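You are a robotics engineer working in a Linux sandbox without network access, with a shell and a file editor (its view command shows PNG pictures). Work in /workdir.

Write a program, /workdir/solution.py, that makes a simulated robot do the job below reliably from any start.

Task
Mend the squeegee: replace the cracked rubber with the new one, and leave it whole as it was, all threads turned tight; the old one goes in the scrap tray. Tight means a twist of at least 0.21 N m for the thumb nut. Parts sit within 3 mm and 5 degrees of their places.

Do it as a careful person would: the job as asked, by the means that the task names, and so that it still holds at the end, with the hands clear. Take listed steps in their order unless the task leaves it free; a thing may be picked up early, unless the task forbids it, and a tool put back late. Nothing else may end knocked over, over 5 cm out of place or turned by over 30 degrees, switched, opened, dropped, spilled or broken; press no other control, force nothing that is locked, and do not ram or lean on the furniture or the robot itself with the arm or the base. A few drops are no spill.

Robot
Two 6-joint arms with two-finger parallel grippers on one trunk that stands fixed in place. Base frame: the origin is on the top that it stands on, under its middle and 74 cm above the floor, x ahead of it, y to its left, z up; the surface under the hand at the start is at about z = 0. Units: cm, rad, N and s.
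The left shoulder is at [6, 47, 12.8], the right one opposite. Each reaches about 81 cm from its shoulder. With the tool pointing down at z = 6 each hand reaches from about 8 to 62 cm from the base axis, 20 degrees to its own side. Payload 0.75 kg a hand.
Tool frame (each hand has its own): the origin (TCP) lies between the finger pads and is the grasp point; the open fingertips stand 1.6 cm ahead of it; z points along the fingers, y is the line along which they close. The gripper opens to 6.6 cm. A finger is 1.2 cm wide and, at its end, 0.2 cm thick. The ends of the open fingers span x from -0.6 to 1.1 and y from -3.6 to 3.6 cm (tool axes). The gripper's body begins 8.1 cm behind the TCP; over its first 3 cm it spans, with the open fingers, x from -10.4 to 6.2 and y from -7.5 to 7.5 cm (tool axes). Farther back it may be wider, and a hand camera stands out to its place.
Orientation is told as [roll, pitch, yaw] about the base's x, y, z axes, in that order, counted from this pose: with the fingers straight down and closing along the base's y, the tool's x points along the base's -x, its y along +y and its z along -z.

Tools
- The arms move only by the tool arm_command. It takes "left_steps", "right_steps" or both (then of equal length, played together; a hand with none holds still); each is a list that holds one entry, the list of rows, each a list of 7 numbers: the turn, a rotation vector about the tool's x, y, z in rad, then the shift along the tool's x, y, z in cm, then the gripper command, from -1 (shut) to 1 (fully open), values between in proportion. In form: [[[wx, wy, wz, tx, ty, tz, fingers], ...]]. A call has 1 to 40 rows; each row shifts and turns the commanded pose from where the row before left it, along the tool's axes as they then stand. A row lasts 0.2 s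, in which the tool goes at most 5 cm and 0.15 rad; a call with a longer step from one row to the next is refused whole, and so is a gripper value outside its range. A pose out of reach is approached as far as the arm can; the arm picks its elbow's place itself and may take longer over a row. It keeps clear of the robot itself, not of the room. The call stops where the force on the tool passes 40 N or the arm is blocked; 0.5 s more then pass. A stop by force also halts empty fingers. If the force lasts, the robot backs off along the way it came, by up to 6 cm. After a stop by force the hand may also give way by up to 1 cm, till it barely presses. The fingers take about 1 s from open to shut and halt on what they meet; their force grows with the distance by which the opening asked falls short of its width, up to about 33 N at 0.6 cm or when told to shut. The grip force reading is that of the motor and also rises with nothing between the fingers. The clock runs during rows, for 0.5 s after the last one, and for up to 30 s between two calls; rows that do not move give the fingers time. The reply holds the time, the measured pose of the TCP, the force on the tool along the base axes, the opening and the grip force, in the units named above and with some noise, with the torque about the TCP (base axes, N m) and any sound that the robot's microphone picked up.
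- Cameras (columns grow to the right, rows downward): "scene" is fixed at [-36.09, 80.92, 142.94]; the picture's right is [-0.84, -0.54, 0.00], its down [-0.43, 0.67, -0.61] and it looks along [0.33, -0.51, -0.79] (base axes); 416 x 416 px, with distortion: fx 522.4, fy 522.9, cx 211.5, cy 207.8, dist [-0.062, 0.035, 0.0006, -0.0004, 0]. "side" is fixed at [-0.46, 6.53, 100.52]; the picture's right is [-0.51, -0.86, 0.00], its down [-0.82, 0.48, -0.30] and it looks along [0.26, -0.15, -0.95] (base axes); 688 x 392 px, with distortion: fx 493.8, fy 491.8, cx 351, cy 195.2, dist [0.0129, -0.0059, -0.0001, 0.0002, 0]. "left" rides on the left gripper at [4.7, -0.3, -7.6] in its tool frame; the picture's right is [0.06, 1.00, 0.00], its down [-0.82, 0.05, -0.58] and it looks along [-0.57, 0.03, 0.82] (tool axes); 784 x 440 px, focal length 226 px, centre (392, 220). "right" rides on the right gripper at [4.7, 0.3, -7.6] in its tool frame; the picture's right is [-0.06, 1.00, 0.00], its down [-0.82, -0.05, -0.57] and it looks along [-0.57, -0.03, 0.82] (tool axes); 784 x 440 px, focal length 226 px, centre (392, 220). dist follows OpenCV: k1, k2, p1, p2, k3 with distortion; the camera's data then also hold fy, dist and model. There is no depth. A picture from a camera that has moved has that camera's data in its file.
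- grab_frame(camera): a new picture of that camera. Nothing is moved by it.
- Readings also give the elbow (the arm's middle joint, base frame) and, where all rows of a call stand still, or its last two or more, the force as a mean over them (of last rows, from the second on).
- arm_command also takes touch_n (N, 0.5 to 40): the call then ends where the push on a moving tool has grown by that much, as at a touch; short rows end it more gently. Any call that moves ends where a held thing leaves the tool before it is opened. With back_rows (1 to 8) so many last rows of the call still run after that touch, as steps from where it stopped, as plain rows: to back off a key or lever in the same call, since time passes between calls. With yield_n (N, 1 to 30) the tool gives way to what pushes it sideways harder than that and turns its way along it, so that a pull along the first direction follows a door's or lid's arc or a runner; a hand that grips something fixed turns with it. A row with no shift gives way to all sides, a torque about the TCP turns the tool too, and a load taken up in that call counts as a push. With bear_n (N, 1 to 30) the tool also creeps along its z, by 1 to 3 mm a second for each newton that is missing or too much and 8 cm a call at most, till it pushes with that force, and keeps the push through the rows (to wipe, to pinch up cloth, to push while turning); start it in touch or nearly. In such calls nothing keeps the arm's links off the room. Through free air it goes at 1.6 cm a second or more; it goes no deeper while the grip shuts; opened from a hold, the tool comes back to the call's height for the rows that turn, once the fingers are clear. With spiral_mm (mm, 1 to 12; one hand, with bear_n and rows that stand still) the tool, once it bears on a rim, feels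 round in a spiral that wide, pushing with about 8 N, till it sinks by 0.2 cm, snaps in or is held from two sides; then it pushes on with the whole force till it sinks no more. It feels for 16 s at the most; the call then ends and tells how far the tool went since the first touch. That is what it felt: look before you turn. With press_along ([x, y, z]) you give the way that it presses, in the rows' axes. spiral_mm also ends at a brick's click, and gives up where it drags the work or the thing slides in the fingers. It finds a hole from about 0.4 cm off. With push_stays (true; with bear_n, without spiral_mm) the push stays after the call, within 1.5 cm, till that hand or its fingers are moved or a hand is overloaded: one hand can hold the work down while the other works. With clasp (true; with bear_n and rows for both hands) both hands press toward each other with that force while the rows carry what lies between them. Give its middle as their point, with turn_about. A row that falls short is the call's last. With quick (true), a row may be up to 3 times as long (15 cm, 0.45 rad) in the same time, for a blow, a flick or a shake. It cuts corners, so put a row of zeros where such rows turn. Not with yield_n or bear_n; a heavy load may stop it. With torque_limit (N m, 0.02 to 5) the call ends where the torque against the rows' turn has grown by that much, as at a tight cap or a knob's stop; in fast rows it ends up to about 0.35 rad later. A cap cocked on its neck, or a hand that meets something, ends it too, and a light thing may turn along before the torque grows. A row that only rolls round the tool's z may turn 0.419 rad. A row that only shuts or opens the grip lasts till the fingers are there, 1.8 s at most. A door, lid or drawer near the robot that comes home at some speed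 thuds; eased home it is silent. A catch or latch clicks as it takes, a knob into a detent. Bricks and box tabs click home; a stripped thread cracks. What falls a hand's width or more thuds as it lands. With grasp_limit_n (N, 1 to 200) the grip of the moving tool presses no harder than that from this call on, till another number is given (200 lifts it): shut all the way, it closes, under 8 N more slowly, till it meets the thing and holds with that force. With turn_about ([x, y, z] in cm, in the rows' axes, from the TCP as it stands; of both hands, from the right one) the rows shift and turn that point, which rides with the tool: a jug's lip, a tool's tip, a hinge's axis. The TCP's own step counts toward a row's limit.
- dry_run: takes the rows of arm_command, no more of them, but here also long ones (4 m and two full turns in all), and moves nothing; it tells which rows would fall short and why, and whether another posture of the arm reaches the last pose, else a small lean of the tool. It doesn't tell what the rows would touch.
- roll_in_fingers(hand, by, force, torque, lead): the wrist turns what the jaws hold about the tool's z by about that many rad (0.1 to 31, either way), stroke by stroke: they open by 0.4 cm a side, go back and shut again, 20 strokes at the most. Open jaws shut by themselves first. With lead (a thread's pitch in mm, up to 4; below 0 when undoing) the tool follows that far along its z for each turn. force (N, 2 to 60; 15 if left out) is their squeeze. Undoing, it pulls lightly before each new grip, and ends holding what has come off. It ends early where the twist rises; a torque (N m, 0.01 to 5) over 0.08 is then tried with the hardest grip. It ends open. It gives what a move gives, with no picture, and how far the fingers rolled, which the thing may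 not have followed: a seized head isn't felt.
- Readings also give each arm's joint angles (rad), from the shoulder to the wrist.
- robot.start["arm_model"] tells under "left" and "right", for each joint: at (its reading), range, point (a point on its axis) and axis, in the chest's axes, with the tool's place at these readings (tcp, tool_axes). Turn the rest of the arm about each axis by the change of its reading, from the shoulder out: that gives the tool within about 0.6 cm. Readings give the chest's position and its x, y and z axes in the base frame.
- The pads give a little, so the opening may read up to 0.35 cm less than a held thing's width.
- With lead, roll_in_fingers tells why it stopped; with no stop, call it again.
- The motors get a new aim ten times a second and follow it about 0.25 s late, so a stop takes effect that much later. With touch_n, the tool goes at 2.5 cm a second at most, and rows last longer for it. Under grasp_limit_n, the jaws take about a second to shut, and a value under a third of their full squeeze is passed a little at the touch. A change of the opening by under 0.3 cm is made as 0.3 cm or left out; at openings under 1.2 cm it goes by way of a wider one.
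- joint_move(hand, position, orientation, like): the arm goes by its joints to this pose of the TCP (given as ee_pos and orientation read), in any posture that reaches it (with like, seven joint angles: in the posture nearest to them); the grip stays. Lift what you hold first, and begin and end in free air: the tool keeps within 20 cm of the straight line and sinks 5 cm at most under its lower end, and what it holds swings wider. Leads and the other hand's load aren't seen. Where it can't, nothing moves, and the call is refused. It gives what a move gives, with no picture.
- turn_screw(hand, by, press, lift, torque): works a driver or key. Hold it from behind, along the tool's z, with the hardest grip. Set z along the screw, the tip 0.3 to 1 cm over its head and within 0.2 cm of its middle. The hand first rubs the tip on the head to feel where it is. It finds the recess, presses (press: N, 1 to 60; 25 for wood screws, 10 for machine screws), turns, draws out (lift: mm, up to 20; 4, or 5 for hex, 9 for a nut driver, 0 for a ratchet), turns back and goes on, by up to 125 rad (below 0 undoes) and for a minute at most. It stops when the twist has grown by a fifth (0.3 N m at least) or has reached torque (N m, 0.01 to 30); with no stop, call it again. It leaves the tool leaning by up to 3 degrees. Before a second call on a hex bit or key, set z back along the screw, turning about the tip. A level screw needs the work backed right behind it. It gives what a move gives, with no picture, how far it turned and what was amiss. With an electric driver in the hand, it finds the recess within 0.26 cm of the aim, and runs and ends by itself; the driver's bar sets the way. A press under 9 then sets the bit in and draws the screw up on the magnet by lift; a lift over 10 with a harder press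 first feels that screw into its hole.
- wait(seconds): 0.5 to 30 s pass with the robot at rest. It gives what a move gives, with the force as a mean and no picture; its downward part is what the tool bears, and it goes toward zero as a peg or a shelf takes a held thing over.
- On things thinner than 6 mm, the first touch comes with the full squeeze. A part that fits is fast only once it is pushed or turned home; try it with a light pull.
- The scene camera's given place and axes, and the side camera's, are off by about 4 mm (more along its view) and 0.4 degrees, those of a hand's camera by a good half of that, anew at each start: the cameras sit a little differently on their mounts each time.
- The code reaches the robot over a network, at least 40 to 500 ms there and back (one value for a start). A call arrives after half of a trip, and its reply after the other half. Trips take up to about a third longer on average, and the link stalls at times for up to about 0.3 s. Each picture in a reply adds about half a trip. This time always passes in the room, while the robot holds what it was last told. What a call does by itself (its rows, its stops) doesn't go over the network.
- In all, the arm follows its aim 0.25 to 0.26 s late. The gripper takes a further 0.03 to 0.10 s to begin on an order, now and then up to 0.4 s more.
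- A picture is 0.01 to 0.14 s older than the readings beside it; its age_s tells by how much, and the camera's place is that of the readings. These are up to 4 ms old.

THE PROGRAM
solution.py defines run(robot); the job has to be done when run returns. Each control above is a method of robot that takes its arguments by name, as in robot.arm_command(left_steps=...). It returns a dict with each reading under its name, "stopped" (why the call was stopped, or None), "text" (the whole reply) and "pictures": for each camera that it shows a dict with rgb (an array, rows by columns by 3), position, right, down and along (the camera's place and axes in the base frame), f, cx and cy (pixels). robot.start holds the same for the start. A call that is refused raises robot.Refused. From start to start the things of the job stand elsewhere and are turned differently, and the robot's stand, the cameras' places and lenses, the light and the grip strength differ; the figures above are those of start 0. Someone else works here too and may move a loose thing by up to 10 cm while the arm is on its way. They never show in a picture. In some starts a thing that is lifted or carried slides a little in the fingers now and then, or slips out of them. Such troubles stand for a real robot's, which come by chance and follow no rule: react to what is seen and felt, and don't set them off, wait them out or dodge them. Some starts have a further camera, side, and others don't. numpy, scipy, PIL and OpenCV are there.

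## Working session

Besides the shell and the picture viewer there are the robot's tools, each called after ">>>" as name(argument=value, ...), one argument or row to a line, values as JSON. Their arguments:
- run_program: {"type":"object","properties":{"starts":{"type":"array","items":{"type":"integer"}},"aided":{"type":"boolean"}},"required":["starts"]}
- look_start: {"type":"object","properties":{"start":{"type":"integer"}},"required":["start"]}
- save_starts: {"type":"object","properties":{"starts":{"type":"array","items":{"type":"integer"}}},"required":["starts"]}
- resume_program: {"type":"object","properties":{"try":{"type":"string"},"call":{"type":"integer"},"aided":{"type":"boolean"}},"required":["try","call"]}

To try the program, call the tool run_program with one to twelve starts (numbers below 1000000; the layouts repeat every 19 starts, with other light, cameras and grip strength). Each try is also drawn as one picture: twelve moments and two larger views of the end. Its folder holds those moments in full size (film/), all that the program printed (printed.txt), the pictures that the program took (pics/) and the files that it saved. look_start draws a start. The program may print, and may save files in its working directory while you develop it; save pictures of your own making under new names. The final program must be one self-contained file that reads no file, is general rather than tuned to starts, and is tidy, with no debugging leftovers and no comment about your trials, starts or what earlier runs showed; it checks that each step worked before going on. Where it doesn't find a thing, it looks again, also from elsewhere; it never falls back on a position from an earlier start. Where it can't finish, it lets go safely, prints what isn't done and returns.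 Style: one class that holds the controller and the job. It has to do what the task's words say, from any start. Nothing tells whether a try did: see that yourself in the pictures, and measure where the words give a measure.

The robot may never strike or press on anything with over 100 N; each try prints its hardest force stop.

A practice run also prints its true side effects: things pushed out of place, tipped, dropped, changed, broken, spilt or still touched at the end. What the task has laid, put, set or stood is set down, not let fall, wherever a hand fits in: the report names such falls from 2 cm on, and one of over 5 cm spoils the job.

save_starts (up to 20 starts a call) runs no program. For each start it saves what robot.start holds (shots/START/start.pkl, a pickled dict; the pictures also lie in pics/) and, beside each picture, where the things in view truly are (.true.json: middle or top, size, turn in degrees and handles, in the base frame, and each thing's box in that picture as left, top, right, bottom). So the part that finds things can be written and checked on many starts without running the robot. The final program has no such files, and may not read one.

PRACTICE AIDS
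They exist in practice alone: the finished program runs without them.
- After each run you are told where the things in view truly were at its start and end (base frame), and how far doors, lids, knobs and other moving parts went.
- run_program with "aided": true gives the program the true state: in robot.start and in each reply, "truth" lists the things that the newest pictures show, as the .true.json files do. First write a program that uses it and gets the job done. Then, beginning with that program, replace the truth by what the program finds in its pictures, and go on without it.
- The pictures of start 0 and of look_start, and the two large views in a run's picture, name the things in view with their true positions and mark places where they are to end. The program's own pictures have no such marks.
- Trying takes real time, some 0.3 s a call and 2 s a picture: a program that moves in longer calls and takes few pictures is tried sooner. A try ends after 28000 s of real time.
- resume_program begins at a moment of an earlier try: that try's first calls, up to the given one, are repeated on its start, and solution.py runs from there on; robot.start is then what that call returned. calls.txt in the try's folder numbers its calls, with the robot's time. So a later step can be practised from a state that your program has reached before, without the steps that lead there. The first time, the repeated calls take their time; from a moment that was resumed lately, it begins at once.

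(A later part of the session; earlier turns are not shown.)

```bash
cd /workdir && grep -nE "^== (deliver|slip_on|sinks|feels_on|lose|find|peek)|TROUBLE" runs/059_start218/log.txt | sed -n 3,22p | cut -c1-110; n=$(grep -n "== deliver new" runs/059_start218/log.txt | head -1 | cut -d: -f1); m=$(grep -n "TROUBLE" runs/059_start218/log.txt | head -1 | cut -d: -f1); echo $n $m; sed -n "$n,+125p" runs/059_start218/log.txt | grep -v "^     to" | cut -c1-175
```

```text
34:== find handle @15
484:== deliver old @214
533:== peek left old tray .. @231
567:== deliver new @244
602:== slip_on right new @256
603:== peek right new handle .. @256
641:== sinks right new .. @270
665:== deliver strip @279
700:== slip_on right strip @292
701:== peek right strip handle .. @292
717:!! TROUBLE in peek the squeegee isn't where it was
740:== find handle @308
882:!! TROUBLE in find the squeegee can't be found
884:== find handle @368
1023:!! TROUBLE in find the squeegee can't be found
1025:== find handle @426
1164:!! TROUBLE in find the squeegee can't be found
1166:== find handle @484
1305:!! TROUBLE in find the squeegee can't be found
1307:== find handle @542
567 717
== deliver new @244
== push_clear new @244
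== plan new .. @244
   -> right 5.39 cost 0.6 0.0 True
== approach right new 5.387684533029811 .. @244
#245 t=467.8 r 3  pos [29.45, -47.27, 23.49] q6 -0.012 F [0.8, -0.1, -1.4] Tz 0.01 gap 6.6 0.0   
#246 t=471.3 l 13  pos [29.33, 48.01, 23.65] q6 -0.017 F [2.7, 0.6, 1.4] Tz -0.01 gap 6.29 0.0   
#247 t=475.8 r 18  pos [38.94, -4.3, 12.82] q6 1.808 F [2.2, 2.4, 0.8] Tz -0.06 gap 6.6 0.1   
== sight right new @247
#248 grab right
   fit new  {'new': '120/120+76/76'} tool [ 0.07 -0.   -0.01  0.    0.   -0.  ]
   fit new guess0 {'new': '120/120+76/76'} tool [-0.    0.01 -0.01  0.    0.    0.  ]
   fit new guess0 {'new': '120/120+36/76'} tool [-0.    0.02  0.01 -0.    0.    0.  ]
       new None [39.85, -5.49, 0.0, -0.03, 0.08, 128.66]
   -> True
#249 t=478.7 r 6  pos [39.81, -5.49, 7.71] q6 1.78 F [9.2, 12.0, 2.0] Tz 0.0 gap 6.6 0.1   
#250 t=480.9 r 6  pos [39.84, -5.46, 5.18] q6 1.784 F [7.4, 9.2, 0.9] Tz -0.01 gap 6.6 0.0   
#251 grab right
   fit new  {'new': '103/103+58/58'} tool [-0.02  0.01 -0.03  0.    0.    0.  ]
       new None [39.83, -5.49, -0.0, -0.03, 0.08, 128.68]
#252 t=483.8 r 7  pos [39.72, -5.46, 1.81] q6 1.78 F [3.0, 3.3, -1.3] Tz -0.01 gap 6.6 0.2   
#253 grab right
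   fit new  {'new': '101/101+58/58'} tool [-0.01  0.01 -0.02 -0.    0.    0.  ]
       new None [39.82, -5.47, -0.0, -0.03, 0.1, 128.71]
#254 t=486.1 r 3  pos [39.74, -5.48, 1.83] q6 1.78 F [2.9, 4.3, 0.2] Tz -0.01 gap 5.2 32.1   
#255 t=489.4 r 12  pos [39.82, -5.4, 6.88] q6 1.78 F [8.6, 10.9, 0.7] Tz -0.03 gap 5.2 33.1   
#256 grab right
   fit right  {'new': '85/85+55/57'} tool [0. 0. 0. 0. 0. 0.]
       new right [-0.02, -0.0, 1.95, 179.82, 0.1, 0.19]
== slip_on right new @256
== peek right new handle .. @256
#257 grab right
#258 t=492.7 r 6  pos [39.79, -5.44, 8.21] q6 1.78 F [8.5, 11.2, 1.6] Tz 0.03 gap 5.2 32.6   
#259 t=500.8 r 36  pos [15.15, -14.36, 8.96] q6 -0.311 F [-0.7, -1.9, -3.5] Tz 0.01 gap 5.2 32.4   
#260 grab right
   fit right  {'new': '86/87+51/57'} tool [0. 0. 0. 0. 0. 0.]
       new right [-0.05, -0.01, 1.97, 179.75, 0.05, 0.13]
== sight right handle @260
#261 grab right
   fit handle  {'handle': '26/27+46/80', 'new': '87/87+52/57'} tool [ 0.03  0.03 -0.03 -0.   -0.   -0.  ]
   fit handle guess0 {'handle': '26/27+49/80', 'new': '87/87+52/57'} tool [-0.01 -0.02 -0.04 -0.   -0.    0.  ]
   fit handle guess0 {'handle': '27/29+53/82', 'new': '87/87+52/57'} tool [ 0.05  0.13  0.01 -0.    0.   -0.  ]
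       handle None [27.82, -9.08, -0.0, -0.0, -0.01, 93.39]
       new right [-0.05, -0.01, 1.97, 179.76, 0.04, 0.13] on handle [-4.25, 13.3, 7.16, 0.75, 0.16, 179.81]
   -> True
#262 t=511.3 r 40  pos [28.28, -9.46, 8.69] q6 2.325 F [-6.4, -9.8, -2.0] Tz 0.02 gap 5.2 32.7   
#263 t=513.4 r 6  pos [29.36, -9.05, 8.68] q6 2.531 F [-1.2, -2.0, -3.1] Tz -0.03 gap 5.2 32.8   
#264 t=515.4 r 6  pos [29.29, -9.16, 6.92] q6 2.52 F [2.3, 4.0, -1.7] Tz 0.01 gap 5.2 32.2   
#265 grab right
   fit handle  {'handle': '27/31+2/10', 'new': '85/86+57/57'} tool [-0.    0.05  0.07 -0.    0.   -0.  ]
       handle None [27.72, -9.09, 0.0, -0.0, -0.0, 93.28]
       new right [-0.04, -0.0, 1.96, 179.71, 0.17, 0.19] on handle [-0.07, -1.44, 5.05, 0.0, 0.01, 0.53]
#266 t=517.9 r 5  pos [29.23, -9.14, 6.44] q6 2.538 F [0.5, -0.2, -2.5] Tz 0.02 gap 5.2 32.3   
#267 t=519.8 r 5  pos [29.26, -9.17, 6.55] q6 2.525 F [2.2, 3.0, -1.9] Tz -0.02 gap 5.2 32.3   
#268 t=521.6 r 5  pos [29.37, -9.07, 6.67] q6 2.532 F [1.3, 1.9, -1.5] Tz 0.0 gap 5.2 33.0   
#269 t=523.5 r 5  pos [29.21, -9.11, 6.54] q6 2.534 F [0.8, 1.3, -1.5] Tz 0.01 gap 5.2 32.4   
#270 grab right
   fit handle  {'handle': '25/30+2/10', 'new': '85/86+57/57'} tool [ 0.01 -0.    0.   -0.    0.   -0.  ]
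       handle None [27.72, -9.1, 0.0, -0.0, -0.0, 93.17]
       new right [-0.03, -0.0, 1.96, 179.72, 0.17, 0.19] on handle [-0.01, -1.35, 4.69, -0.1, -0.03, 0.03]
== sinks right new .. @270
#271 t=526.6 r 8  pos [29.27, -9.08, 5.6] q6 2.534 F [0.8, 4.0, -2.4] Tz 0.0 gap 5.2 32.4   
#272 grab right
   fit handle  {'handle': '25/29+1/11', 'new': '83/86+57/57'} tool [ 0.01 -0.02 -0.02  0.    0.    0.  ]
       handle None [27.78, -9.11, 0.0, -0.0, -0.0, 93.08]
       new right [-0.04, -0.0, 1.95, 179.76, 0.19, 0.2] on handle [0.04, -1.33, 3.77, -0.08, 0.08, 0.12]
#273 t=529.3 r 6  pos [29.42, -9.17, 5.29] q6 2.532 F [-0.5, -1.1, -1.8] Tz 0.02 gap 5.2 32.8   
#274 grab right
   fit handle  {'handle': '25/28+1/10', 'new': '81/86+57/57'} tool [-0.01 -0.   -0.03  0.   -0.   -0.  ]
       handle None [27.81, -9.04, 0.0, -0.0, -0.0, 93.08]
       new right [-0.04, -0.0, 1.95, 179.78, 0.21, 0.2] on handle [-0.14, -1.46, 3.48, -0.03, 0.17, 0.05]
   -> True
#275 t=532.7 r 10  pos [29.59, -8.97, 4.06] q6 2.534 F [-1.6, -2.4, 13.8] Tz 0.01 gap 5.23 33.3   
#276 t=534.0 r 2  pos [29.55, -8.94, 4.06] q6 2.534 F [-2.7, -4.8, -3.0] Tz -0.02 gap 5.2 32.9   
#277 t=536.0 r 3  pos [29.57, -8.91, 4.07] q6 2.532 F [-1.2, -1.1, -1.3] Tz 0.01 gap 6.32 0.0   
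#278 t=538.3 r 7  pos [29.64, -8.98, 8.57] q6 2.534 F [1.3, 2.2, -0.4] Tz -0.01 gap 6.32 0.1   
#279 grab right
   fit handle  {'handle': '10/32+0/67', 'new': '55/106+8/46'} tool [-0.05 -0.01  0.07 -0.   -0.01 -0.  ]
       handle None [27.98, -9.08, 0.0, 0.01, -0.02, 95.09]
       new handle [-0.01, -1.54, 0.89, -0.01, -0.12, -0.59]
== deliver strip @279
== push_clear strip @279
== plan strip .. @279
   -> right 1.63 cost 0.5 0.0 True
== approach right strip 1.633331164648959 .. @279
#280 t=540.9 r 3  pos [29.65, -8.98, 8.59] q6 2.534 F [-0.4, -0.1, -2.0] Tz 0.02 gap 3.61 0.1   
#281 t=549.8 r 40  pos [12.23, -16.28, 13.04] q6 -0.157 F [2.0, 10.9, -2.1] Tz -0.01 gap 3.61 0.1   
#282 t=551.5 r 4  pos [11.77, -16.65, 13.2] q6 -0.229 F [-1.8, -4.0, -2.1] Tz 0.0 gap 3.61 0.0   
== sight right strip @282
#283 grab right
   fit strip  {'strip': '120/120+48/48'} tool [-0.08  0.06 -0.08 -0.   -0.   -0.  ]
   fit strip guess0 {'strip': '120/120+48/48'} tool [-0.04  0.02 -0.08  0.   -0.    0.  ]
       strip None [11.12, -15.01, -0.0, 0.0, -0.0, -86.39]
   -> True
#284 t=554.2 r 6  pos [11.62, -15.2, 8.49] q6 -0.223 F [-0.9, 2.8, -1.4] Tz 0.03 gap 3.61 0.1   
#285 t=556.5 r 7  pos [11.76, -15.28, 5.13] q6 -0.229 F [1.0, 1.4, -1.4] Tz 0.0 gap 3.61 0.2   
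#286 grab right
   fit strip  {'strip': '104/104+48/48'} tool [-0.   -0.05 -0.04  0.   -0.    0.  ]
       strip None [11.08, -14.99, -0.0, 0.0, -0.0, -86.37]
#287 t=559.3 r 7  pos [11.63, -15.21, 1.84] q6 -0.229 F [-0.4, -2.0, -2.0] Tz 0.07 gap 3.61 0.1   
#288 grab right
   fit strip  {'strip': '100/100+46/48'} tool [ 0.01 -0.03 -0.03  0.   -0.    0.  ]
       strip None [11.06, -14.99, -0.0, 0.0, -0.0, -86.33]
#289 t=561.8 r 5  pos [11.54, -15.2, 1.78] q6 -0.227 F [1.2, 3.3, -1.0] Tz -0.03 gap 3.61 0.1   
```

```bash
cd /workdir && wc -l src/*.py && cat src/e_job.py
```

```text
   12 src/a_head.py
   84 src/b_geom.py
  188 src/c_shapes.py
  370 src/d_vision.py
  603 src/e_job.py
  552 src/f_job.py
 1809 total


# ---------------------------------------------------------------- the controller and the job

HANDS = {"left": -1, "right": 1}
NUTS = ("nut0", "nut1")
SHAPES = make_shapes()
TIPPINGS = {**dict.fromkeys(NUTS, (180, 90, 45, 135)), **dict.fromkeys(("old", "new", "strip"), (35, -35, 75, -75))}
FORMS = {name: [toppled(form, degrees) for degrees in (0, *TIPPINGS.get(name, ()))] for name, form in SHAPES.items()}
ON_EDGE = on_edge(SHAPES["strip"])
LABELS = {"handle": "squeegee", "old": "cracked rubber", "new": "new rubber", "strip": "clamp strip",
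          "nut0": "first thumb nut", "nut1": "second thumb nut", "tray": "scrap tray"}
CLAMP_TOP = PLATE_TOP + RUBBER_THICK + STRIP_THICK
SEATS = {"old": flat(0, -RUBBER_HOLE_Y, PLATE_TOP), "new": flat(0, -RUBBER_HOLE_Y, PLATE_TOP),
         "strip": flat(0, 0, PLATE_TOP + RUBBER_THICK),
         "nut0": flat(-STUD_X, 0, CLAMP_TOP), "nut1": flat(STUD_X, 0, CLAMP_TOP)}
RUBBER_FRONT = -RUBBER_HOLE_Y - RUBBER_WIDTH / 2
GROOVE_Y = (RUBBER_FRONT + RUBBER_WIDTH + RIDGE_FRONT) / 2
PITCH, THREAD_TOP, TIGHT = 0.125, 3.32, 0.21

FULL_GAP, TIP, WRIST = 6.6, 1.72, 20.0
# Fingers, knuckles and body of a hand: boxes with x along its heading, and their heights over the tool's origin.
HAND = [((-1.5, 1.5, -4.0, 4.0), -TIP), ((-2.4, 2.4, -7.0, 7.0), 3.3), ((-6.2, 10.4, -3.5, 3.5), 8.1)]
# Where a finger passes as it shuts, at its tip and higher up, y counted from the side of the part.
SWEPT = np.r_[list(product(np.linspace(-0.7, 0.9, 5), (0.3, 0.65, 1.0), [TIP - 0.1])),
              list(product(np.linspace(-1.2, 1.2, 7), np.linspace(0.3, 1.6, 4), [TIP - 2.0]))]
LEANING = twist(np.array([0, 0, TIP - PAD, 0, 0.7, 0])) @ frame((0, 0, PAD - TIP))  # the grip that tips a nut
PUSH = 5.0  # how far a wedged bar is pushed along
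ARM_SPAN, ROLL_RANGE = 59.7, 2.85
EASY, ENOUGH = 4.0, 1.5  # margins of reach
TURNS = np.arange(12) * np.pi / 6
TRAVEL_HEIGHT, HOVER_HEIGHT, LOOKOUT_HEIGHT = 8.7, 13.0, 30.0
POSTS, TAPER = [(0.0, 0.0, 5.5), (6.0, 47.0, 13.0), (6.0, -47.0, 13.0)], 0.35  # the robot's own, as cones: x, y, radius
LOOKOUTS = [(x, side * y) for x, y in ((22.0, 16.0), (42.0, 26.0), (12.0, 26.0)) for side in (1, -1)]
WORKSPACE = box_distance(CELLS, (-5, 68, -65, 65)) < 0
PLAY = np.array([0.003, 0.019, 0.010, 0.004, 0.0055, 0.005])  # lag of each joint behind its aim, from friction

# Standard deviations. An arm's error is six joint offsets, a shift of its foot and a small pose at the tool.
ARM_ERROR = np.r_[[0.04] * 6, 0.8, 0.8, 0.4, [0.0] * 6]
ARM_DRIFT = np.r_[[0.0007] * 6, [0.01] * 3]
ARM_REST = np.r_[[0.05] * 3, [0.003] * 3]
LYING = np.array([1.0, 1.0, 0.005, 0.001, 0.001, 0.08])
SEATED = np.array([0.06, 0.06, 0.02, 0.003, 0.003, 0.01])
THREADED = np.array([0.01, 0.01, 0.2, 0.002, 0.002, 0.002])
GRIPPED = np.array([0.2, 0.1, 0.4, 0.015, 0.04, 0.015])
ASKEW = np.array([1.0, 1.0, 0.8, 0.15, 0.15, 0.08])
WEDGED = np.array([1.0, 0.5, 0.03, 0.2, 0.003, 0.01])
AGREED = 0.35  # the share of a part's edges that has to be met


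class Trouble(Exception):
    """A step didn't work out."""


def downward(position, yaw):
    """The pose of a tool that points down, with its camera on the side away from `yaw`."""
    return flat(*position, yaw) @ frame(rotation=POINTING_DOWN)


def heading(tool):
    return yaw_of(tool) + np.pi


def raised(pose, height):
    return frame((0, 0, height)) @ pose


def shortfall(margin, wanted, needed):
    """A cost that grows gently as a margin falls below what is wanted, and steeply below what is needed."""
    return np.maximum(wanted - margin, 0) ** 2 + 100 * np.maximum(needed - margin, 0)


def seen_from(x, y, yaw, point):
    """A point of the top in the frames that lie at x, y and are turned by yaw."""
    cos, sin = np.cos(yaw), np.sin(yaw)
    return np.stack([(point[0] - x) * cos + (point[1] - y) * sin, (point[1] - y) * cos - (point[0] - x) * sin], -1)


def board_gap(board, box, x, y, z, yaw):
    """The room between the leaflet's leaning board and a box whose underside lies at this pose."""
    above = (-BOARD_WIDTH / 2, BOARD_WIDTH / 2, BOARD_LEAN * min(z / BOARD_HEIGHT, 1.0), BOARD_LEAN + 1)
    cos, sin = np.cos(yaw), np.sin(yaw)
    gaps = [box_distance(seen_from(*board[:2, 3], yaw_of(board), (x + u * cos - v * sin, y + u * sin + v * cos)), above)
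            for u, v in product(box[:2], box[2:])]
    gaps += [box_distance(seen_from(x, y, yaw, carry(board, (u, v, 0))), box) for u, v in product(above[:2], above[2:])]
    return np.min(gaps, axis=0) + 10 * max(z - BOARD_HEIGHT, 0)


class Mender:
    def __init__(self, robot):
        self.robot, start = robot, robot.start
        chest = frame(start["chest position"], np.array(start["chest axes"]).T)
        self.bodies, self.arms, self.slots, size = {}, {}, {}, 0
        for name, length in [(hand, len(ARM_ERROR)) for hand in HANDS] + [(part, 6) for part in SHAPES]:
            self.slots[name], size = slice(size, size + length), size + length
        self.doubt = np.zeros((size, size))
        for name, side in HANDS.items():
            chain, picture = make_chain(start["arm_model"][name], chest), start["pictures"][name]
            mount = fit_mount(make_view(picture, camera_pose(picture)), start[name + "_finger_gap"],
                              inverse(chain.tool) @ camera_pose(picture))
            self.arms[name] = Record(name=name, side=side, chain=chain, shoulder=chain.points[1], mount=mount,
                                     error=np.zeros(len(ARM_ERROR)), grip=1.0, aim=chain.at, play=PLAY,
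                                     lag_doubt=np.array([np.diag([play, play / 3]) ** 2 for play in PLAY]),
                                     drags=[], knows=set())
            self.bodies[name] = Record(shape=None, pose=chain.tool, parent=None)
            self.forget(self.slots[name], ARM_ERROR)
        self.read(start)
        self.fixed_cameras = [camera for camera, picture in start["pictures"].items()
                              if camera == "scene" or camera == "side" and -picture["along"][2] > 0.55]
        self.board, self.failed_grips, self.vain_looks = None, {name: [] for name in SHAPES}, 0
        self.missing, self.seen, self.fallen = ["tray", "new", "handle"], set(), set()
        self.tightenings, self.unchecked = dict.fromkeys(NUTS, 0), ["handle", "tray"]
        for name in self.missing:
            self.assume(name, None, np.eye(4))
        for name in ("old", "strip", *NUTS):
            self.assume(name, "handle", SEATS[name])

    # ------------------------------------------------------------ what is known

    def forget(self, slot, spread):
        self.doubt[slot, :], self.doubt[:, slot] = 0.0, 0.0
        self.doubt[slot, slot] = np.diag(np.square(spread))

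    def assume(self, name, parent, pose):
        """Note a part at this pose on its parent: a hand, the handle, the tray, or None for the top."""
        spread = {None: LYING, "tray": LYING, "handle": THREADED if name in NUTS else SEATED}.get(parent, GRIPPED)
        form = self.bodies[name].shape if name in self.bodies and self.tipped(name) else SHAPES[name]
        self.bodies[name] = Record(shape=form, pose=pose, rest=pose, parent=parent, spread=spread)
        self.forget(self.slots[name], spread)

    def hand_over(self, name, parent):
        """Note that a part, where it is, now belongs to this hand or tray."""
        self.assume(name, parent, inverse(self.where(parent)) @ self.where(name))

    def lose(self, name):
        """Note that a part has got away, so that it has to be found and picked up."""
        pose, self.bodies[name].shape = self.where(name), SHAPES[name]
        self.assume(name, None, flat(*pose[:2, 3], yaw=yaw_of(pose)))
        self.missing.append(name)
        self.seen.add(name)
        self.fallen.add(name)

    def loosen(self, name, share):
        """Allow for a part having shifted by that share of its spread."""
        slot = self.slots[name]
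        self.doubt[slot, slot] += np.diag((share * self.bodies[name].spread) ** 2)

    def where(self, name):
        return placed(self.bodies, name)

    def on(self, name):
        return self.bodies[name].parent

    def tipped(self, name):
        return self.bodies[name].shape.tipped

    def root(self, name):
        return lineage(self.bodies, name)[-1]

    def held_by(self, arm):
        return next((name for name in SHAPES if self.on(name) == arm.name), None)

    def footprint(self, name):
        covered = name == "handle" and "handle" in (self.on("old"), self.on("new"))
        return (-LENGTH / 2, LENGTH / 2, RUBBER_FRONT, RIDGE_BACK) if covered else SHAPES[name].box

    def read(self, reply):
        """Take in a reply's readings; the finely read position sharpens the coarsely read joint angles."""
        for name, arm in self.arms.items():
            angles = np.array(reply[name + "_joint angles"])[JOINTS]
            pose, slope = forward(arm.chain, angles)
            arm.angles = angles + np.linalg.pinv(slope[:3]) @ carry(inverse(pose), reply[name + "_ee_pos"])
            arm.gap, arm.twist = reply[name + "_finger_gap"], reply[name + "_ft_torque"][2]
            self.bodies[name].pose = self.tool_at(arm, arm.angles)
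        return reply

    # ------------------------------------------------------------ what an arm can reach

    @staticmethod
    def tool_at(arm, angles):
        return frame(arm.error[6:9]) @ forward(arm.chain, angles + arm.error[:6])[0] @ twist(arm.error[9:])

    @staticmethod
    def bearing(arm, x, y):
        return np.arctan2(y - arm.shoulder[1], x - arm.shoulder[0])

    def angles_for(self, arm, pose, guess=None):
        """Joint readings that put the tool truly at this pose, or None if it is out of reach."""
        if guess is None:
            bearing = self.bearing(arm, *pose[:2, 3])
            guess = np.array([arm.side * bearing, 0.2, 1.6, 0.0, 1.4, arm.side * wrap(bearing - heading(pose))])
        angles, short = solve(arm.chain, frame(-arm.error[6:9]) @ pose @ inverse(twist(arm.error[9:])), guess)
        angles = angles - arm.error[:6]
        inside = (angles > arm.chain.range[:, 0] + 0.04) & (angles < arm.chain.range[:, 1] - 0.04)
        return angles if short < 0.01 and inside.all() else None

    def clearance(self, arm, x, y, z, yaw):
        """The room that a hand and its load have from the robot's own posts and, with a margin, from the leaflet."""
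        boxes, gaps, name = list(HAND), [], self.held_by(arm)
        if name:
            behind, _, below = self.bodies[name].pose[:3, 3]
            boxes.append((np.subtract(SHAPES[name].box, (behind, behind, 0, 0)), -below))
        for box, height in boxes:
            gaps += [box_distance(seen_from(x, y, yaw, place), box) - radius + TAPER * (z + height)
                     for *place, radius in POSTS]
            if self.board is not None:
                gaps.append(board_gap(self.board, box, x, y, z + height, yaw) - 2.0)
        return np.min(gaps, axis=0)

    def ease(self, arm, x, y, z, yaw):
        """The least margin, in cm, that the arm has with its tool pointing down there."""
        stretch = np.hypot(np.hypot(x - arm.shoulder[0], y - arm.shoulder[1]), z + WRIST - arm.shoulder[2])
        roll = abs(wrap(self.bearing(arm, x, y) - yaw))
        return np.minimum(np.minimum(ARM_SPAN - stretch, 20 * (ROLL_RANGE - roll)), self.clearance(arm, x, y, z, yaw))

    def ease_at(self, arm, tool):
        return self.ease(arm, *tool[:3, 3], heading(tool))

    def near(self, arm, tool):
        """The pose nearest to this one that is within the arm's reach and clear of the posts and the leaflet."""
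        place, z, shoulder = tool[:2, 3], tool[2, 3], arm.shoulder[:2]
        limit = np.sqrt((ARM_SPAN - 1) ** 2 - (z + WRIST - arm.shoulder[2]) ** 2)
        for _ in range(4):
            gaps = self.clearance(arm, *(place + [(0, 0), (0.1, 0), (0, 0.1)]).T, z, heading(tool))
            place = place - min(gaps[0], 0) * unit(gaps[1:] - gaps[0])
            place = shoulder + (place - shoulder) * min(1, limit / np.linalg.norm(place - shoulder))
        roll = wrap(self.bearing(arm, *place) - heading(tool))
        return frame((*place, z), flat(yaw=roll - np.clip(roll, -ROLL_RANGE, ROLL_RANGE))[:3, :3] @ tool[:3, :3])

    # ------------------------------------------------------------ moving

    def play_rows(self, arm, rows, aim, **options):
        """Play rows (turn, shift) that lead the arm's aim to these angles. Gives why it was stopped, or None."""
        rows = [[*map(float, row), arm.grip] for row in rows]
        for first in range(0, len(rows), 40):
            reply = self.read(self.robot.arm_command(**{arm.name + "_steps": [rows[first:first + 40]]}, **options))
            if reply["stopped"] or "bear_n" in options:
                self.halted(arm)
                return reply["stopped"]
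        arm.aim = aim
        if abs(aim - arm.angles).max() > 0.12:
            self.halted(arm)
        return None

    @staticmethod
    def halted(arm):
        """An arm that is stopped, or kept off the robot itself, aims at where it has got to."""
        arm.aim = arm.angles
        arm.lag_doubt[:, 0, :], arm.lag_doubt[:, :, 0] = 0.0, 0.0
        arm.lag_doubt[:, 0, 0] = arm.play ** 2

    def send(self, arm, aims, **options):
        """Lead the arm's aim through these joint angles."""
        poses, rows = [forward(arm.chain, angles)[0] for angles in [arm.aim, *aims]], []
        for before, after in zip(poses, poses[1:]):
            whole = untwist(inverse(before) @ after)
            count = int(max(np.linalg.norm(whole[:3]) / 4.9, np.linalg.norm(whole[3:]) / 0.148)) + 1
            rows += [np.r_[whole[3:], whole[:3] @ twist(whole * i / count)[:3, :3]] / count for i in range(count)]
        return self.play_rows(arm, rows, aims[-1], **options)

    def roll_to(self, arm, roll, pace=0.41, **options):
        """Roll the wrist to this angle; a larger one is clockwise as seen from above."""
        angle = roll - arm.side * arm.aim[5]
        count = int(abs(angle) / pace) + 1
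        aim = np.r_[arm.aim[:5], arm.side * roll]
        return self.play_rows(arm, [(0, 0, angle / count, 0, 0, 0)] * count, aim, **options)

    def move(self, arm, pose, pace=4.0, detour=False, touching=False):
        """Go straight to a pose, each joint's aim running ahead by its friction lag and easing off at the end."""
        goal, here = self.angles_for(arm, pose), self.where(arm.name)
        if goal is None:
            raise Trouble(f"a place is out of the {arm.name} arm's reach")
        length = np.linalg.norm(pose[:3, 3] - here[:3, 3])
        count = int(max(length / pace, abs(goal - arm.angles).max() / 0.14)) + 1
        path = [arm.angles]
        for share in np.arange(1, count) / count:
            between = arm.angles + share * (goal - arm.angles)
            straight = frame(here[:3, 3] + share * (pose[:3, 3] - here[:3, 3]), self.tool_at(arm, between)[:3, :3])
< truncated lines 287-334 >
...ose[2, 3], 0))), detour=True)

    def park(self, arm):
        rest = downward((arm.shoulder[0] + 24, arm.shoulder[1], 24), 0.0)
        if self.miss(arm, rest) > 5:
            self.rise(arm)
            self.move(arm, rest, detour=True)

    def press(self, arm, depth):
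        """Bear down by aiming that far under the tool."""
        goal = self.angles_for(arm, raised(self.where(arm.name), -depth), arm.angles)
        if goal is None:
            raise Trouble(f"the {arm.name} arm can't bear down here")
        change = goal - arm.angles
        self.send(arm, [goal + np.sign(change) * arm.play * (abs(change) > 0.1 * abs(change).max())] * 3)

    def set_gap(self, arm, gap):
        arm.grip = float(np.clip(2 * gap / FULL_GAP - 1, -1, 1))
        self.send(arm, [arm.aim] * 3)

    def open_for(self, arm, name):
        self.set_gap(arm, self.bodies[name].shape.width + 1.1)

    def grips(self, arm, name):
        """Whether the fingers' gap suits a part; one that lay askew may have turned between them."""
        width = SHAPES[name].width
        return (width - 0.6 if self.bodies[name].shape.steady else 0.4) < arm.gap < width + 0.25

    def shut_on(self, arm, name):
        self.set_gap(arm, 0.0)
        self.loosen(self.root(name), 0.15)
        if not self.grips(arm, name):
            raise Trouble(f"the fingers missed the {LABELS[name]}")

    def let_go(self, arm, name):
        self.send(arm, [arm.angles] * 2)
        self.open_for(arm, name)

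    # ------------------------------------------------------------ looking

    def fixed_views(self):
        pictures = [self.robot.grab_frame(camera=camera)["pictures"][camera] for camera in self.fixed_cameras]
        return [make_view(picture, camera_pose(picture)) for picture in pictures]

    def view_from(self, arm):
        """A new picture from a hand; what was known of the arm's error has aged since the last one."""
        picture, own = self.robot.grab_frame(camera=arm.name)["pictures"][arm.name], self.slots[arm.name]
        arm.error[9:] = 0.0
        self.forget(slice(own.start + 9, own.stop), ARM_REST)
        self.doubt[own, own] += np.diag(np.r_[ARM_DRIFT, np.zeros(6)] ** 2)
        self.bodies[arm.name].pose = self.tool_at(arm, arm.angles)
        view = make_view(picture, self.where(arm.name) @ arm.mount)
        mask_fingers(view, arm.mount, arm.gap)
        return view

    def stage(self, arm, root):
        """Copies of a hand, its camera, what it holds, and a part with all that lies on it."""
        bodies = {name: Record(**vars(body)) for name, body in self.bodies.items()
                  if self.root(name) in (root, arm.name)}
        return {**bodies, "camera": Record(shape=None, pose=arm.mount, parent=arm.name)}

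    def match(self, arm, view, root, guess=None):
        """Fit the hand, what it holds, and a part with all that lies on it to a view. Nothing is taken over yet.

        A guess (shape, pose, spread) replaces what was known of the part.
        """
        bodies = self.stage(arm, root)
        parts = [name for name in SHAPES if name in bodies]
        doubt, lens = self.doubt.copy(), np.zeros((6 + 6 * len(parts), len(self.doubt)))
        lens[:6, self.slots[arm.name]] = np.c_[forward(arm.chain, arm.angles + arm.error[:6])[1],
                                               np.r_[bodies[arm.name].pose[:3, :3].T, np.zeros((3, 3))], np.eye(6)]
        expected = {arm.name: bodies[arm.name].pose}
        for i, name in enumerate(parts, 1):
            slot, body = self.slots[name], bodies[name]
            lens[6 * i:6 * i + 6, slot] = np.eye(6)
            if name == root and guess is not None:
                body.shape, body.pose, body.spread = guess
            elif body.parent == "handle":
                body.pose = raised(SEATS[name], (body.pose[2, 3] - CLAMP_TOP) * (name in NUTS))
            expected[name] = body.rest if body.parent == arm.name else body.pose
            if name == root and guess is None:
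                doubt[slot, slot] += np.diag((0.05 * body.spread) ** 2)
            else:
                doubt[slot, :], doubt[:, slot] = 0.0, 0.0
                doubt[slot, slot] = np.diag(body.spread ** 2)
        fit = fit_scene(view, bodies, expected, lens @ doubt @ lens.T)
        if fit:
            fit.lens, fit.parts, fit.before = lens, parts, doubt
        return fit

    def accept(self, arm, fit):
        """Take a fit over: a Kalman update of both arms' errors and of the parts' poses."""
        prior = fit.lens @ fit.before @ fit.lens.T
        gain = np.linalg.solve(prior, fit.lens @ fit.before).T
        change, doubt = gain @ fit.steps, fit.before - gain @ (prior - fit.doubt) @ gain.T
        self.doubt = (doubt + doubt.T) / 2
        for name, each in self.arms.items():
            each.error += change[self.slots[name]]
            each.shoulder = each.chain.points[1] + each.error[6:9]
            self.bodies[name].pose = self.tool_at(each, each.angles)
        arm.error[9:] += untwist(inverse(self.where(arm.name)) @ fit.bodies[arm.name].pose)
        for name in SHAPES:
            self.bodies[name].pose = self.bodies[name].pose @ twist(change[self.slots[name]])
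        for name in [arm.name] + fit.parts:
            self.bodies[name] = fit.bodies[name]

    def shows(self, arm, *names, root=None):
        """Correct, from a new picture, parts that should be nearly where they are thought to be. Tells if they are."""
        fit = self.match(arm, self.view_from(arm), root or self.root(names[0]))
        if min(agreement(fit, name) for name in names) < AGREED:
            return False
        self.accept(arm, fit)
        return True

    def track(self, arm, *names, root=None):
        if not self.shows(arm, *names, root=root):
            raise Trouble(f"the {LABELS[names[0]]} doesn't show where it should be")

    def patches(self, name):
        """What a part looks like from above, as patches for `search`."""
        if name != "handle":
            return [(SHAPES[name].paint, SHAPES[name].top, *SHAPES[name].box)]
        rubbers = [SHAPES[rubber].paint for rubber in ("old", "new") if self.on(rubber) == "handle"]
        ends, edge = (-LENGTH / 2, LENGTH / 2), STRIP_WIDTH / 2
        bare = (RUBBER_FRONT, -edge if self.on("strip") == "handle" else edge)
        return ([("brown", 2.0, *ends, edge if rubbers else PLATE_FRONT, RIDGE_BACK)]
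                + [(paint, 1.8, *ends, *bare) for paint in rubbers])

    def locate(self, view, name, allowed, lift=0.0):
        """Where in the allowed cells a part shows best if it lies that far above the top, and how well."""
        if not allowed.any():
            return None, 0.0
        others = [carry(self.where(other), SHAPES[other].edges["point"]) for other in SHAPES if self.on(other) in HANDS]
        others += [carry(self.where(twin), SHAPES[twin].edges["point"] * (2, 2, 1)) for twin in NUTS
                   if name in NUTS and twin != name and twin not in self.missing]
        view = blanked(view, others + ([] if self.board is None else [carry(self.board, board_rim(1.0))]))
        if name == "strip":
            return search_holes(view, STRIP_THICK + lift, allowed)
        return search(view, [(paint, height + lift, *box) for paint, height, *box in self.patches(name)], allowed)

    def around(self, name):
        return np.linalg.norm(CELLS - self.where(name)[:2, 3], axis=-1) < 14

    def guesses(self, view, name, lift):
        """The forms and poses that a part's colours suggest near its last place; the least changed come first."""
        known = self.where(name)
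        guess, score = self.locate(view, name, self.around(name), lift)
        if score < 0.15:
            return []
        forms = [form for form in FORMS[name] if form.steady or lift]
        if name in NUTS:
            return [(form, flat(*guess[:2, 3], lift, yaw_of(known) + turn))
                    for form in forms for turn in ([0] if form.round else TURNS)]
        ways = [guess @ flat(0, 0, lift), guess @ flat(0, sum(self.footprint(name)[2:]), lift, np.pi)]
        ways.sort(key=lambda way: abs(wrap(yaw_of(way) - yaw_of(known))))
        return [(form, way) for form in forms for way in ways[:1 if name in ("tray", "strip") else 2]]

    def fits_askew(self, arm, view, name):
        """The best fit, if there is a good one, of a fallen part that lies on or against something else."""
        guesses = [(*guess, ASKEW) for lift in (0.3, 1.5, 2.7, 3.9) for guess in self.guesses(view, name, lift)]
        if name == "strip":  # wedged in the groove it mirrors the ridge, and its holes hardly show
            guesses += [(form, self.where("handle") @ flat(x, GROOVE_Y, PLATE_TOP), WEDGED)
                        for form in FORMS[name][1:] for x in range(-6, 7, 2)]
        fits = (self.match(arm, view, name, guess) for guess in guesses)
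        best = max(fits, key=lambda fit: support(fit, name), default=None)
        if agreement(best, name) < 0.55 or name == "strip" and support(best, name) < 6:
            return []
        body = best.bodies[name]
        return [self.match(arm, view, name, (*levelled(SHAPES[name], body.pose @ body.shape.lie), body.spread))]

    def fits_on_edge(self, arm, view):
        """The good fits of the strip standing on the top or on a rubber, going by the gleam of its upper flank."""
        for lift in (0.0, SEATS["strip"][2, 3]):
            line, score = search(view, [("gleam", lift + STRIP_WIDTH, *ON_EDGE.box)], self.around("strip"))
            line = aligned(line, self.where("strip"))
            borne, blocked = (self.in_others("strip", carry(line, [(0, 0, lift + z)])) for z in (-0.3, 0.3))
            if score > 0.2 and (borne or not lift) and not blocked:
                fits = [self.match(arm, view, "strip", (ON_EDGE, line @ flat(x, 0, lift), LYING))
                        for x in (0, -1.2, 1.2)]
                return [fit for fit in fits if agreement(fit, "strip") > 0.8]
        return []

    def sight(self, arm, name):
        """Find a loose part in a new picture, even if it lies some way off or, after a fall, on something else."""
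        view = self.view_from(arm)
        fits = [self.match(arm, view, name)]
        fits += [self.match(arm, view, name, (*guess, LYING)) for guess in self.guesses(view, name, 0.0)]
        if name in self.fallen and max(agreement(fit, name) for fit in fits) < 0.85:
            fits += self.fits_askew(arm, view, name)
            if name == "strip" and max(agreement(fit, name) for fit in fits) < AGREED:
                fits += self.fits_on_edge(arm, view)
        fit = fits[np.argmax([support(fit, name) * (1 - 0.03 * min(rank, 3)) for rank, fit in enumerate(fits)])]
        if agreement(fit, name) < AGREED:
            return False
        self.accept(arm, fit)
        arm.knows.add(name)
        return True

    def survey(self):
        """Clear the fixed cameras' view, and find the leaflet, which the hands must not touch."""
        for arm in self.arms.values():
            self.park(arm)
        views = self.fixed_views()
        board, score = search_board(views)
        if score > 0.35:
            self.board = board
        return views

    def overviews(self, places):
        """Ever more laborious sets of views of the top, at last from high over each of these places."""
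        yield self.fixed_views()
        yield self.survey()
        for place in places:
            arm = min(self.arms.values(), key=lambda arm: np.linalg.norm(place - arm.shoulder[:2]))
            self.travel(arm, downward((*place, LOOKOUT_HEIGHT), self.bearing(arm, *place)))
            yield [self.view_from(arm)]

    def leads(self, name):
        """Places where a part may lie: twice where it was last, then where it shows in ever new views."""
        last = [self.where(name)] * (name in self.seen)
        yield from 2 * last
        for views in self.overviews([pose[:2, 3] for pose in last] + LOOKOUTS):
            found = [self.locate(view, name, WORKSPACE & in_range(view)) for view in views]
            guess, score = max(found, key=lambda result: result[1])
            if score > 0.35:
                yield aligned(guess, self.where(name)) if name == "strip" else guess

    def hover(self, arm, name, yaw):
        """Go to where the camera overlooks a part; a nut is seen from nearer and more aslant."""
        box = self.footprint(name)
        middle = carry(self.where(name), (0, (box[2] + box[3]) / 2, 0))
        height, back = (TRAVEL_HEIGHT, 5.0) if name in NUTS else (HOVER_HEIGHT, 1.5)
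        self.travel(arm, downward((*middle[:2], height), yaw) @ frame((back, 0, 0)))

    def vantage(self, name, skew=0.0):
        """The arm and heading that overlook a part most easily, across its length or skewed from that."""
        pose = self.where(name)
        ways = product(self.arms.values(), yaw_of(pose) + skew + np.array([np.pi / 2, -np.pi / 2]))
        return max(ways, key=lambda way: self.ease(way[0], *pose[:2, 3], HOVER_HEIGHT, way[1]))

    def find(self, name):
        """Follow the leads till a part is sighted, after each vain look from another side."""
        last = self.where(name)
        for guess in self.leads(name):
            self.assume(name, None, guess)
            self.loosen(name, 1.5)
            arm, yaw = self.vantage(name, 1.4 * self.vain_looks)
            self.set_gap(arm, FULL_GAP)
            self.hover(arm, name, yaw)
            if self.sight(arm, name):
                self.missing.remove(name)
                self.seen.add(name)
                self.vain_looks = 0
                return self.settle(name)
            self.vain_looks += 1
        self.assume(name, None, last)
        raise Trouble(f"the {LABELS[name]} can't be found")

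    def settle(self, name):
        """Note a part that has fallen onto its own seat, or the cracked rubber into the tray, as lying there."""
        if name not in self.fallen or self.tipped(name):
            return
        ends = np.array([(0, 0, 0)] if name in NUTS else [(x, 0, 0) for x in (-LENGTH / 2, LENGTH / 2)])
        off = abs(carry(inverse(self.where("handle") @ SEATS[name]) @ self.where(name), ends) - ends).max(0)
        points = carry(inverse(self.where("tray")) @ self.where(name), SHAPES[name].edges["point"])
        in_tray = box_distance(points, SHAPES["tray"].box).max() < 0 and points[:, 2].max() < TRAY_HEIGHT
        if (off < (0.6, 0.6, 1.2 if name in NUTS else 0.35)).all():
            self.assume(name, "handle", raised(SEATS[name], off[2] * (name in NUTS)))
            self.fallen.remove(name)
        elif name == "old" and in_tray:
            self.hand_over(name, "tray")
            self.fallen.remove(name)

    def miss_part(self, name):
        self.missing.append(name)
        for arm in self.arms.values():
            arm.knows.discard(name)
        raise Trouble(f"the {LABELS[name]} isn't where it was")
```

```bash
cd /workdir && sed -n 283,338p src/e_job.py
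```

```text
        ways = np.sign(changes) * (abs(changes) * count > 3e-4)
        aims = [path[0] + ways[0] * arm.play, *(path[1:] + ways * arm.play)]
        stopped = self.send(arm, aims + aims[-1:] * 2 + [goal])
        if stopped:
            raise Trouble(f"the {arm.name} arm was stopped ({stopped})")
        if touching:
            return
        if np.linalg.norm(pose[:3, 3] - self.where(arm.name)[:3, 3]) > min(1.3 + 0.3 * length, 4.0):
            self.halted(arm)
            raise Trouble(f"the {arm.name} arm fell short of its aim")
        self.learn_lag(arm, goal, ways[-1], changes[-1])

    @staticmethod
    def learn_lag(arm, goal, ways, speeds):
        """Update each joint's aim and lag from how far it ended from its goal."""
        arm.lag_doubt += np.diag([1.0, 0.5]) * ((0.02 * PLAY + 0.03 * abs(speeds)) ** 2)[:, None, None]
        lens = np.c_[abs(ways), -ways]
        shared = np.einsum("jab,jb->ja", arm.lag_doubt, lens)
        gain = shared / ((shared * lens).sum(1) + (0.0006 + 0.05 * abs(speeds)) ** 2)[:, None]
        change = gain * (arm.angles - goal)[:, None]
        arm.lag_doubt -= gain[:, :, None] * shared[:, None, :]
        arm.aim, arm.play = goal + change[:, 0], np.clip(arm.play + change[:, 1], 0.3 * PLAY, 2 * PLAY)

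    def miss(self, arm, pose):
        """How far the tool is from a pose, heights counting half and turns as at the studs."""
        return np.linalg.norm(untwist(inverse(pose) @ self.where(arm.name)) * [1, 1, 0.5, 3, 3, STUD_X])

    def reach(self, arm, pose, within, pace=1.5):
        """Move till the tool is that near to the pose."""
        for _ in range(4):
            if self.miss(arm, pose) > within:
                self.move(arm, pose, pace)

    def rise(self, arm):
        """Draw a hand back along its fingers till it is over the parts."""
        here = self.where(arm.name)
        if here[2, 3] < TRAVEL_HEIGHT - 0.8:
            self.move(arm, downward(carry(here, (0, 0, (TRAVEL_HEIGHT - here[2, 3]) / here[2, 2])), heading(here)), 1.5)

    def travel(self, arm, pose):
        """Go to a pose, or above it if it lies low, over the parts and with the other arm out of the way."""
        self.park(next(other for other in self.arms.values() if other is not arm))
        self.rise(arm)
        self.move(arm, self.near(arm, raised(pose, max(TRAVEL_HEIGHT - pose[2, 3], 0))), detour=True)

    def park(self, arm):
        rest = downward((arm.shoulder[0] + 24, arm.shoulder[1], 24), 0.0)
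        if self.miss(arm, rest) > 5:
            self.rise(arm)
            self.move(arm, rest, detour=True)

    def press(self, arm, depth):
        """Bear down by aiming that far under the tool."""
        goal = self.angles_for(arm, raised(self.where(arm.name), -depth), arm.angles)
        if goal is None:
            raise Trouble(f"the {arm.name} arm can't bear down here")
```

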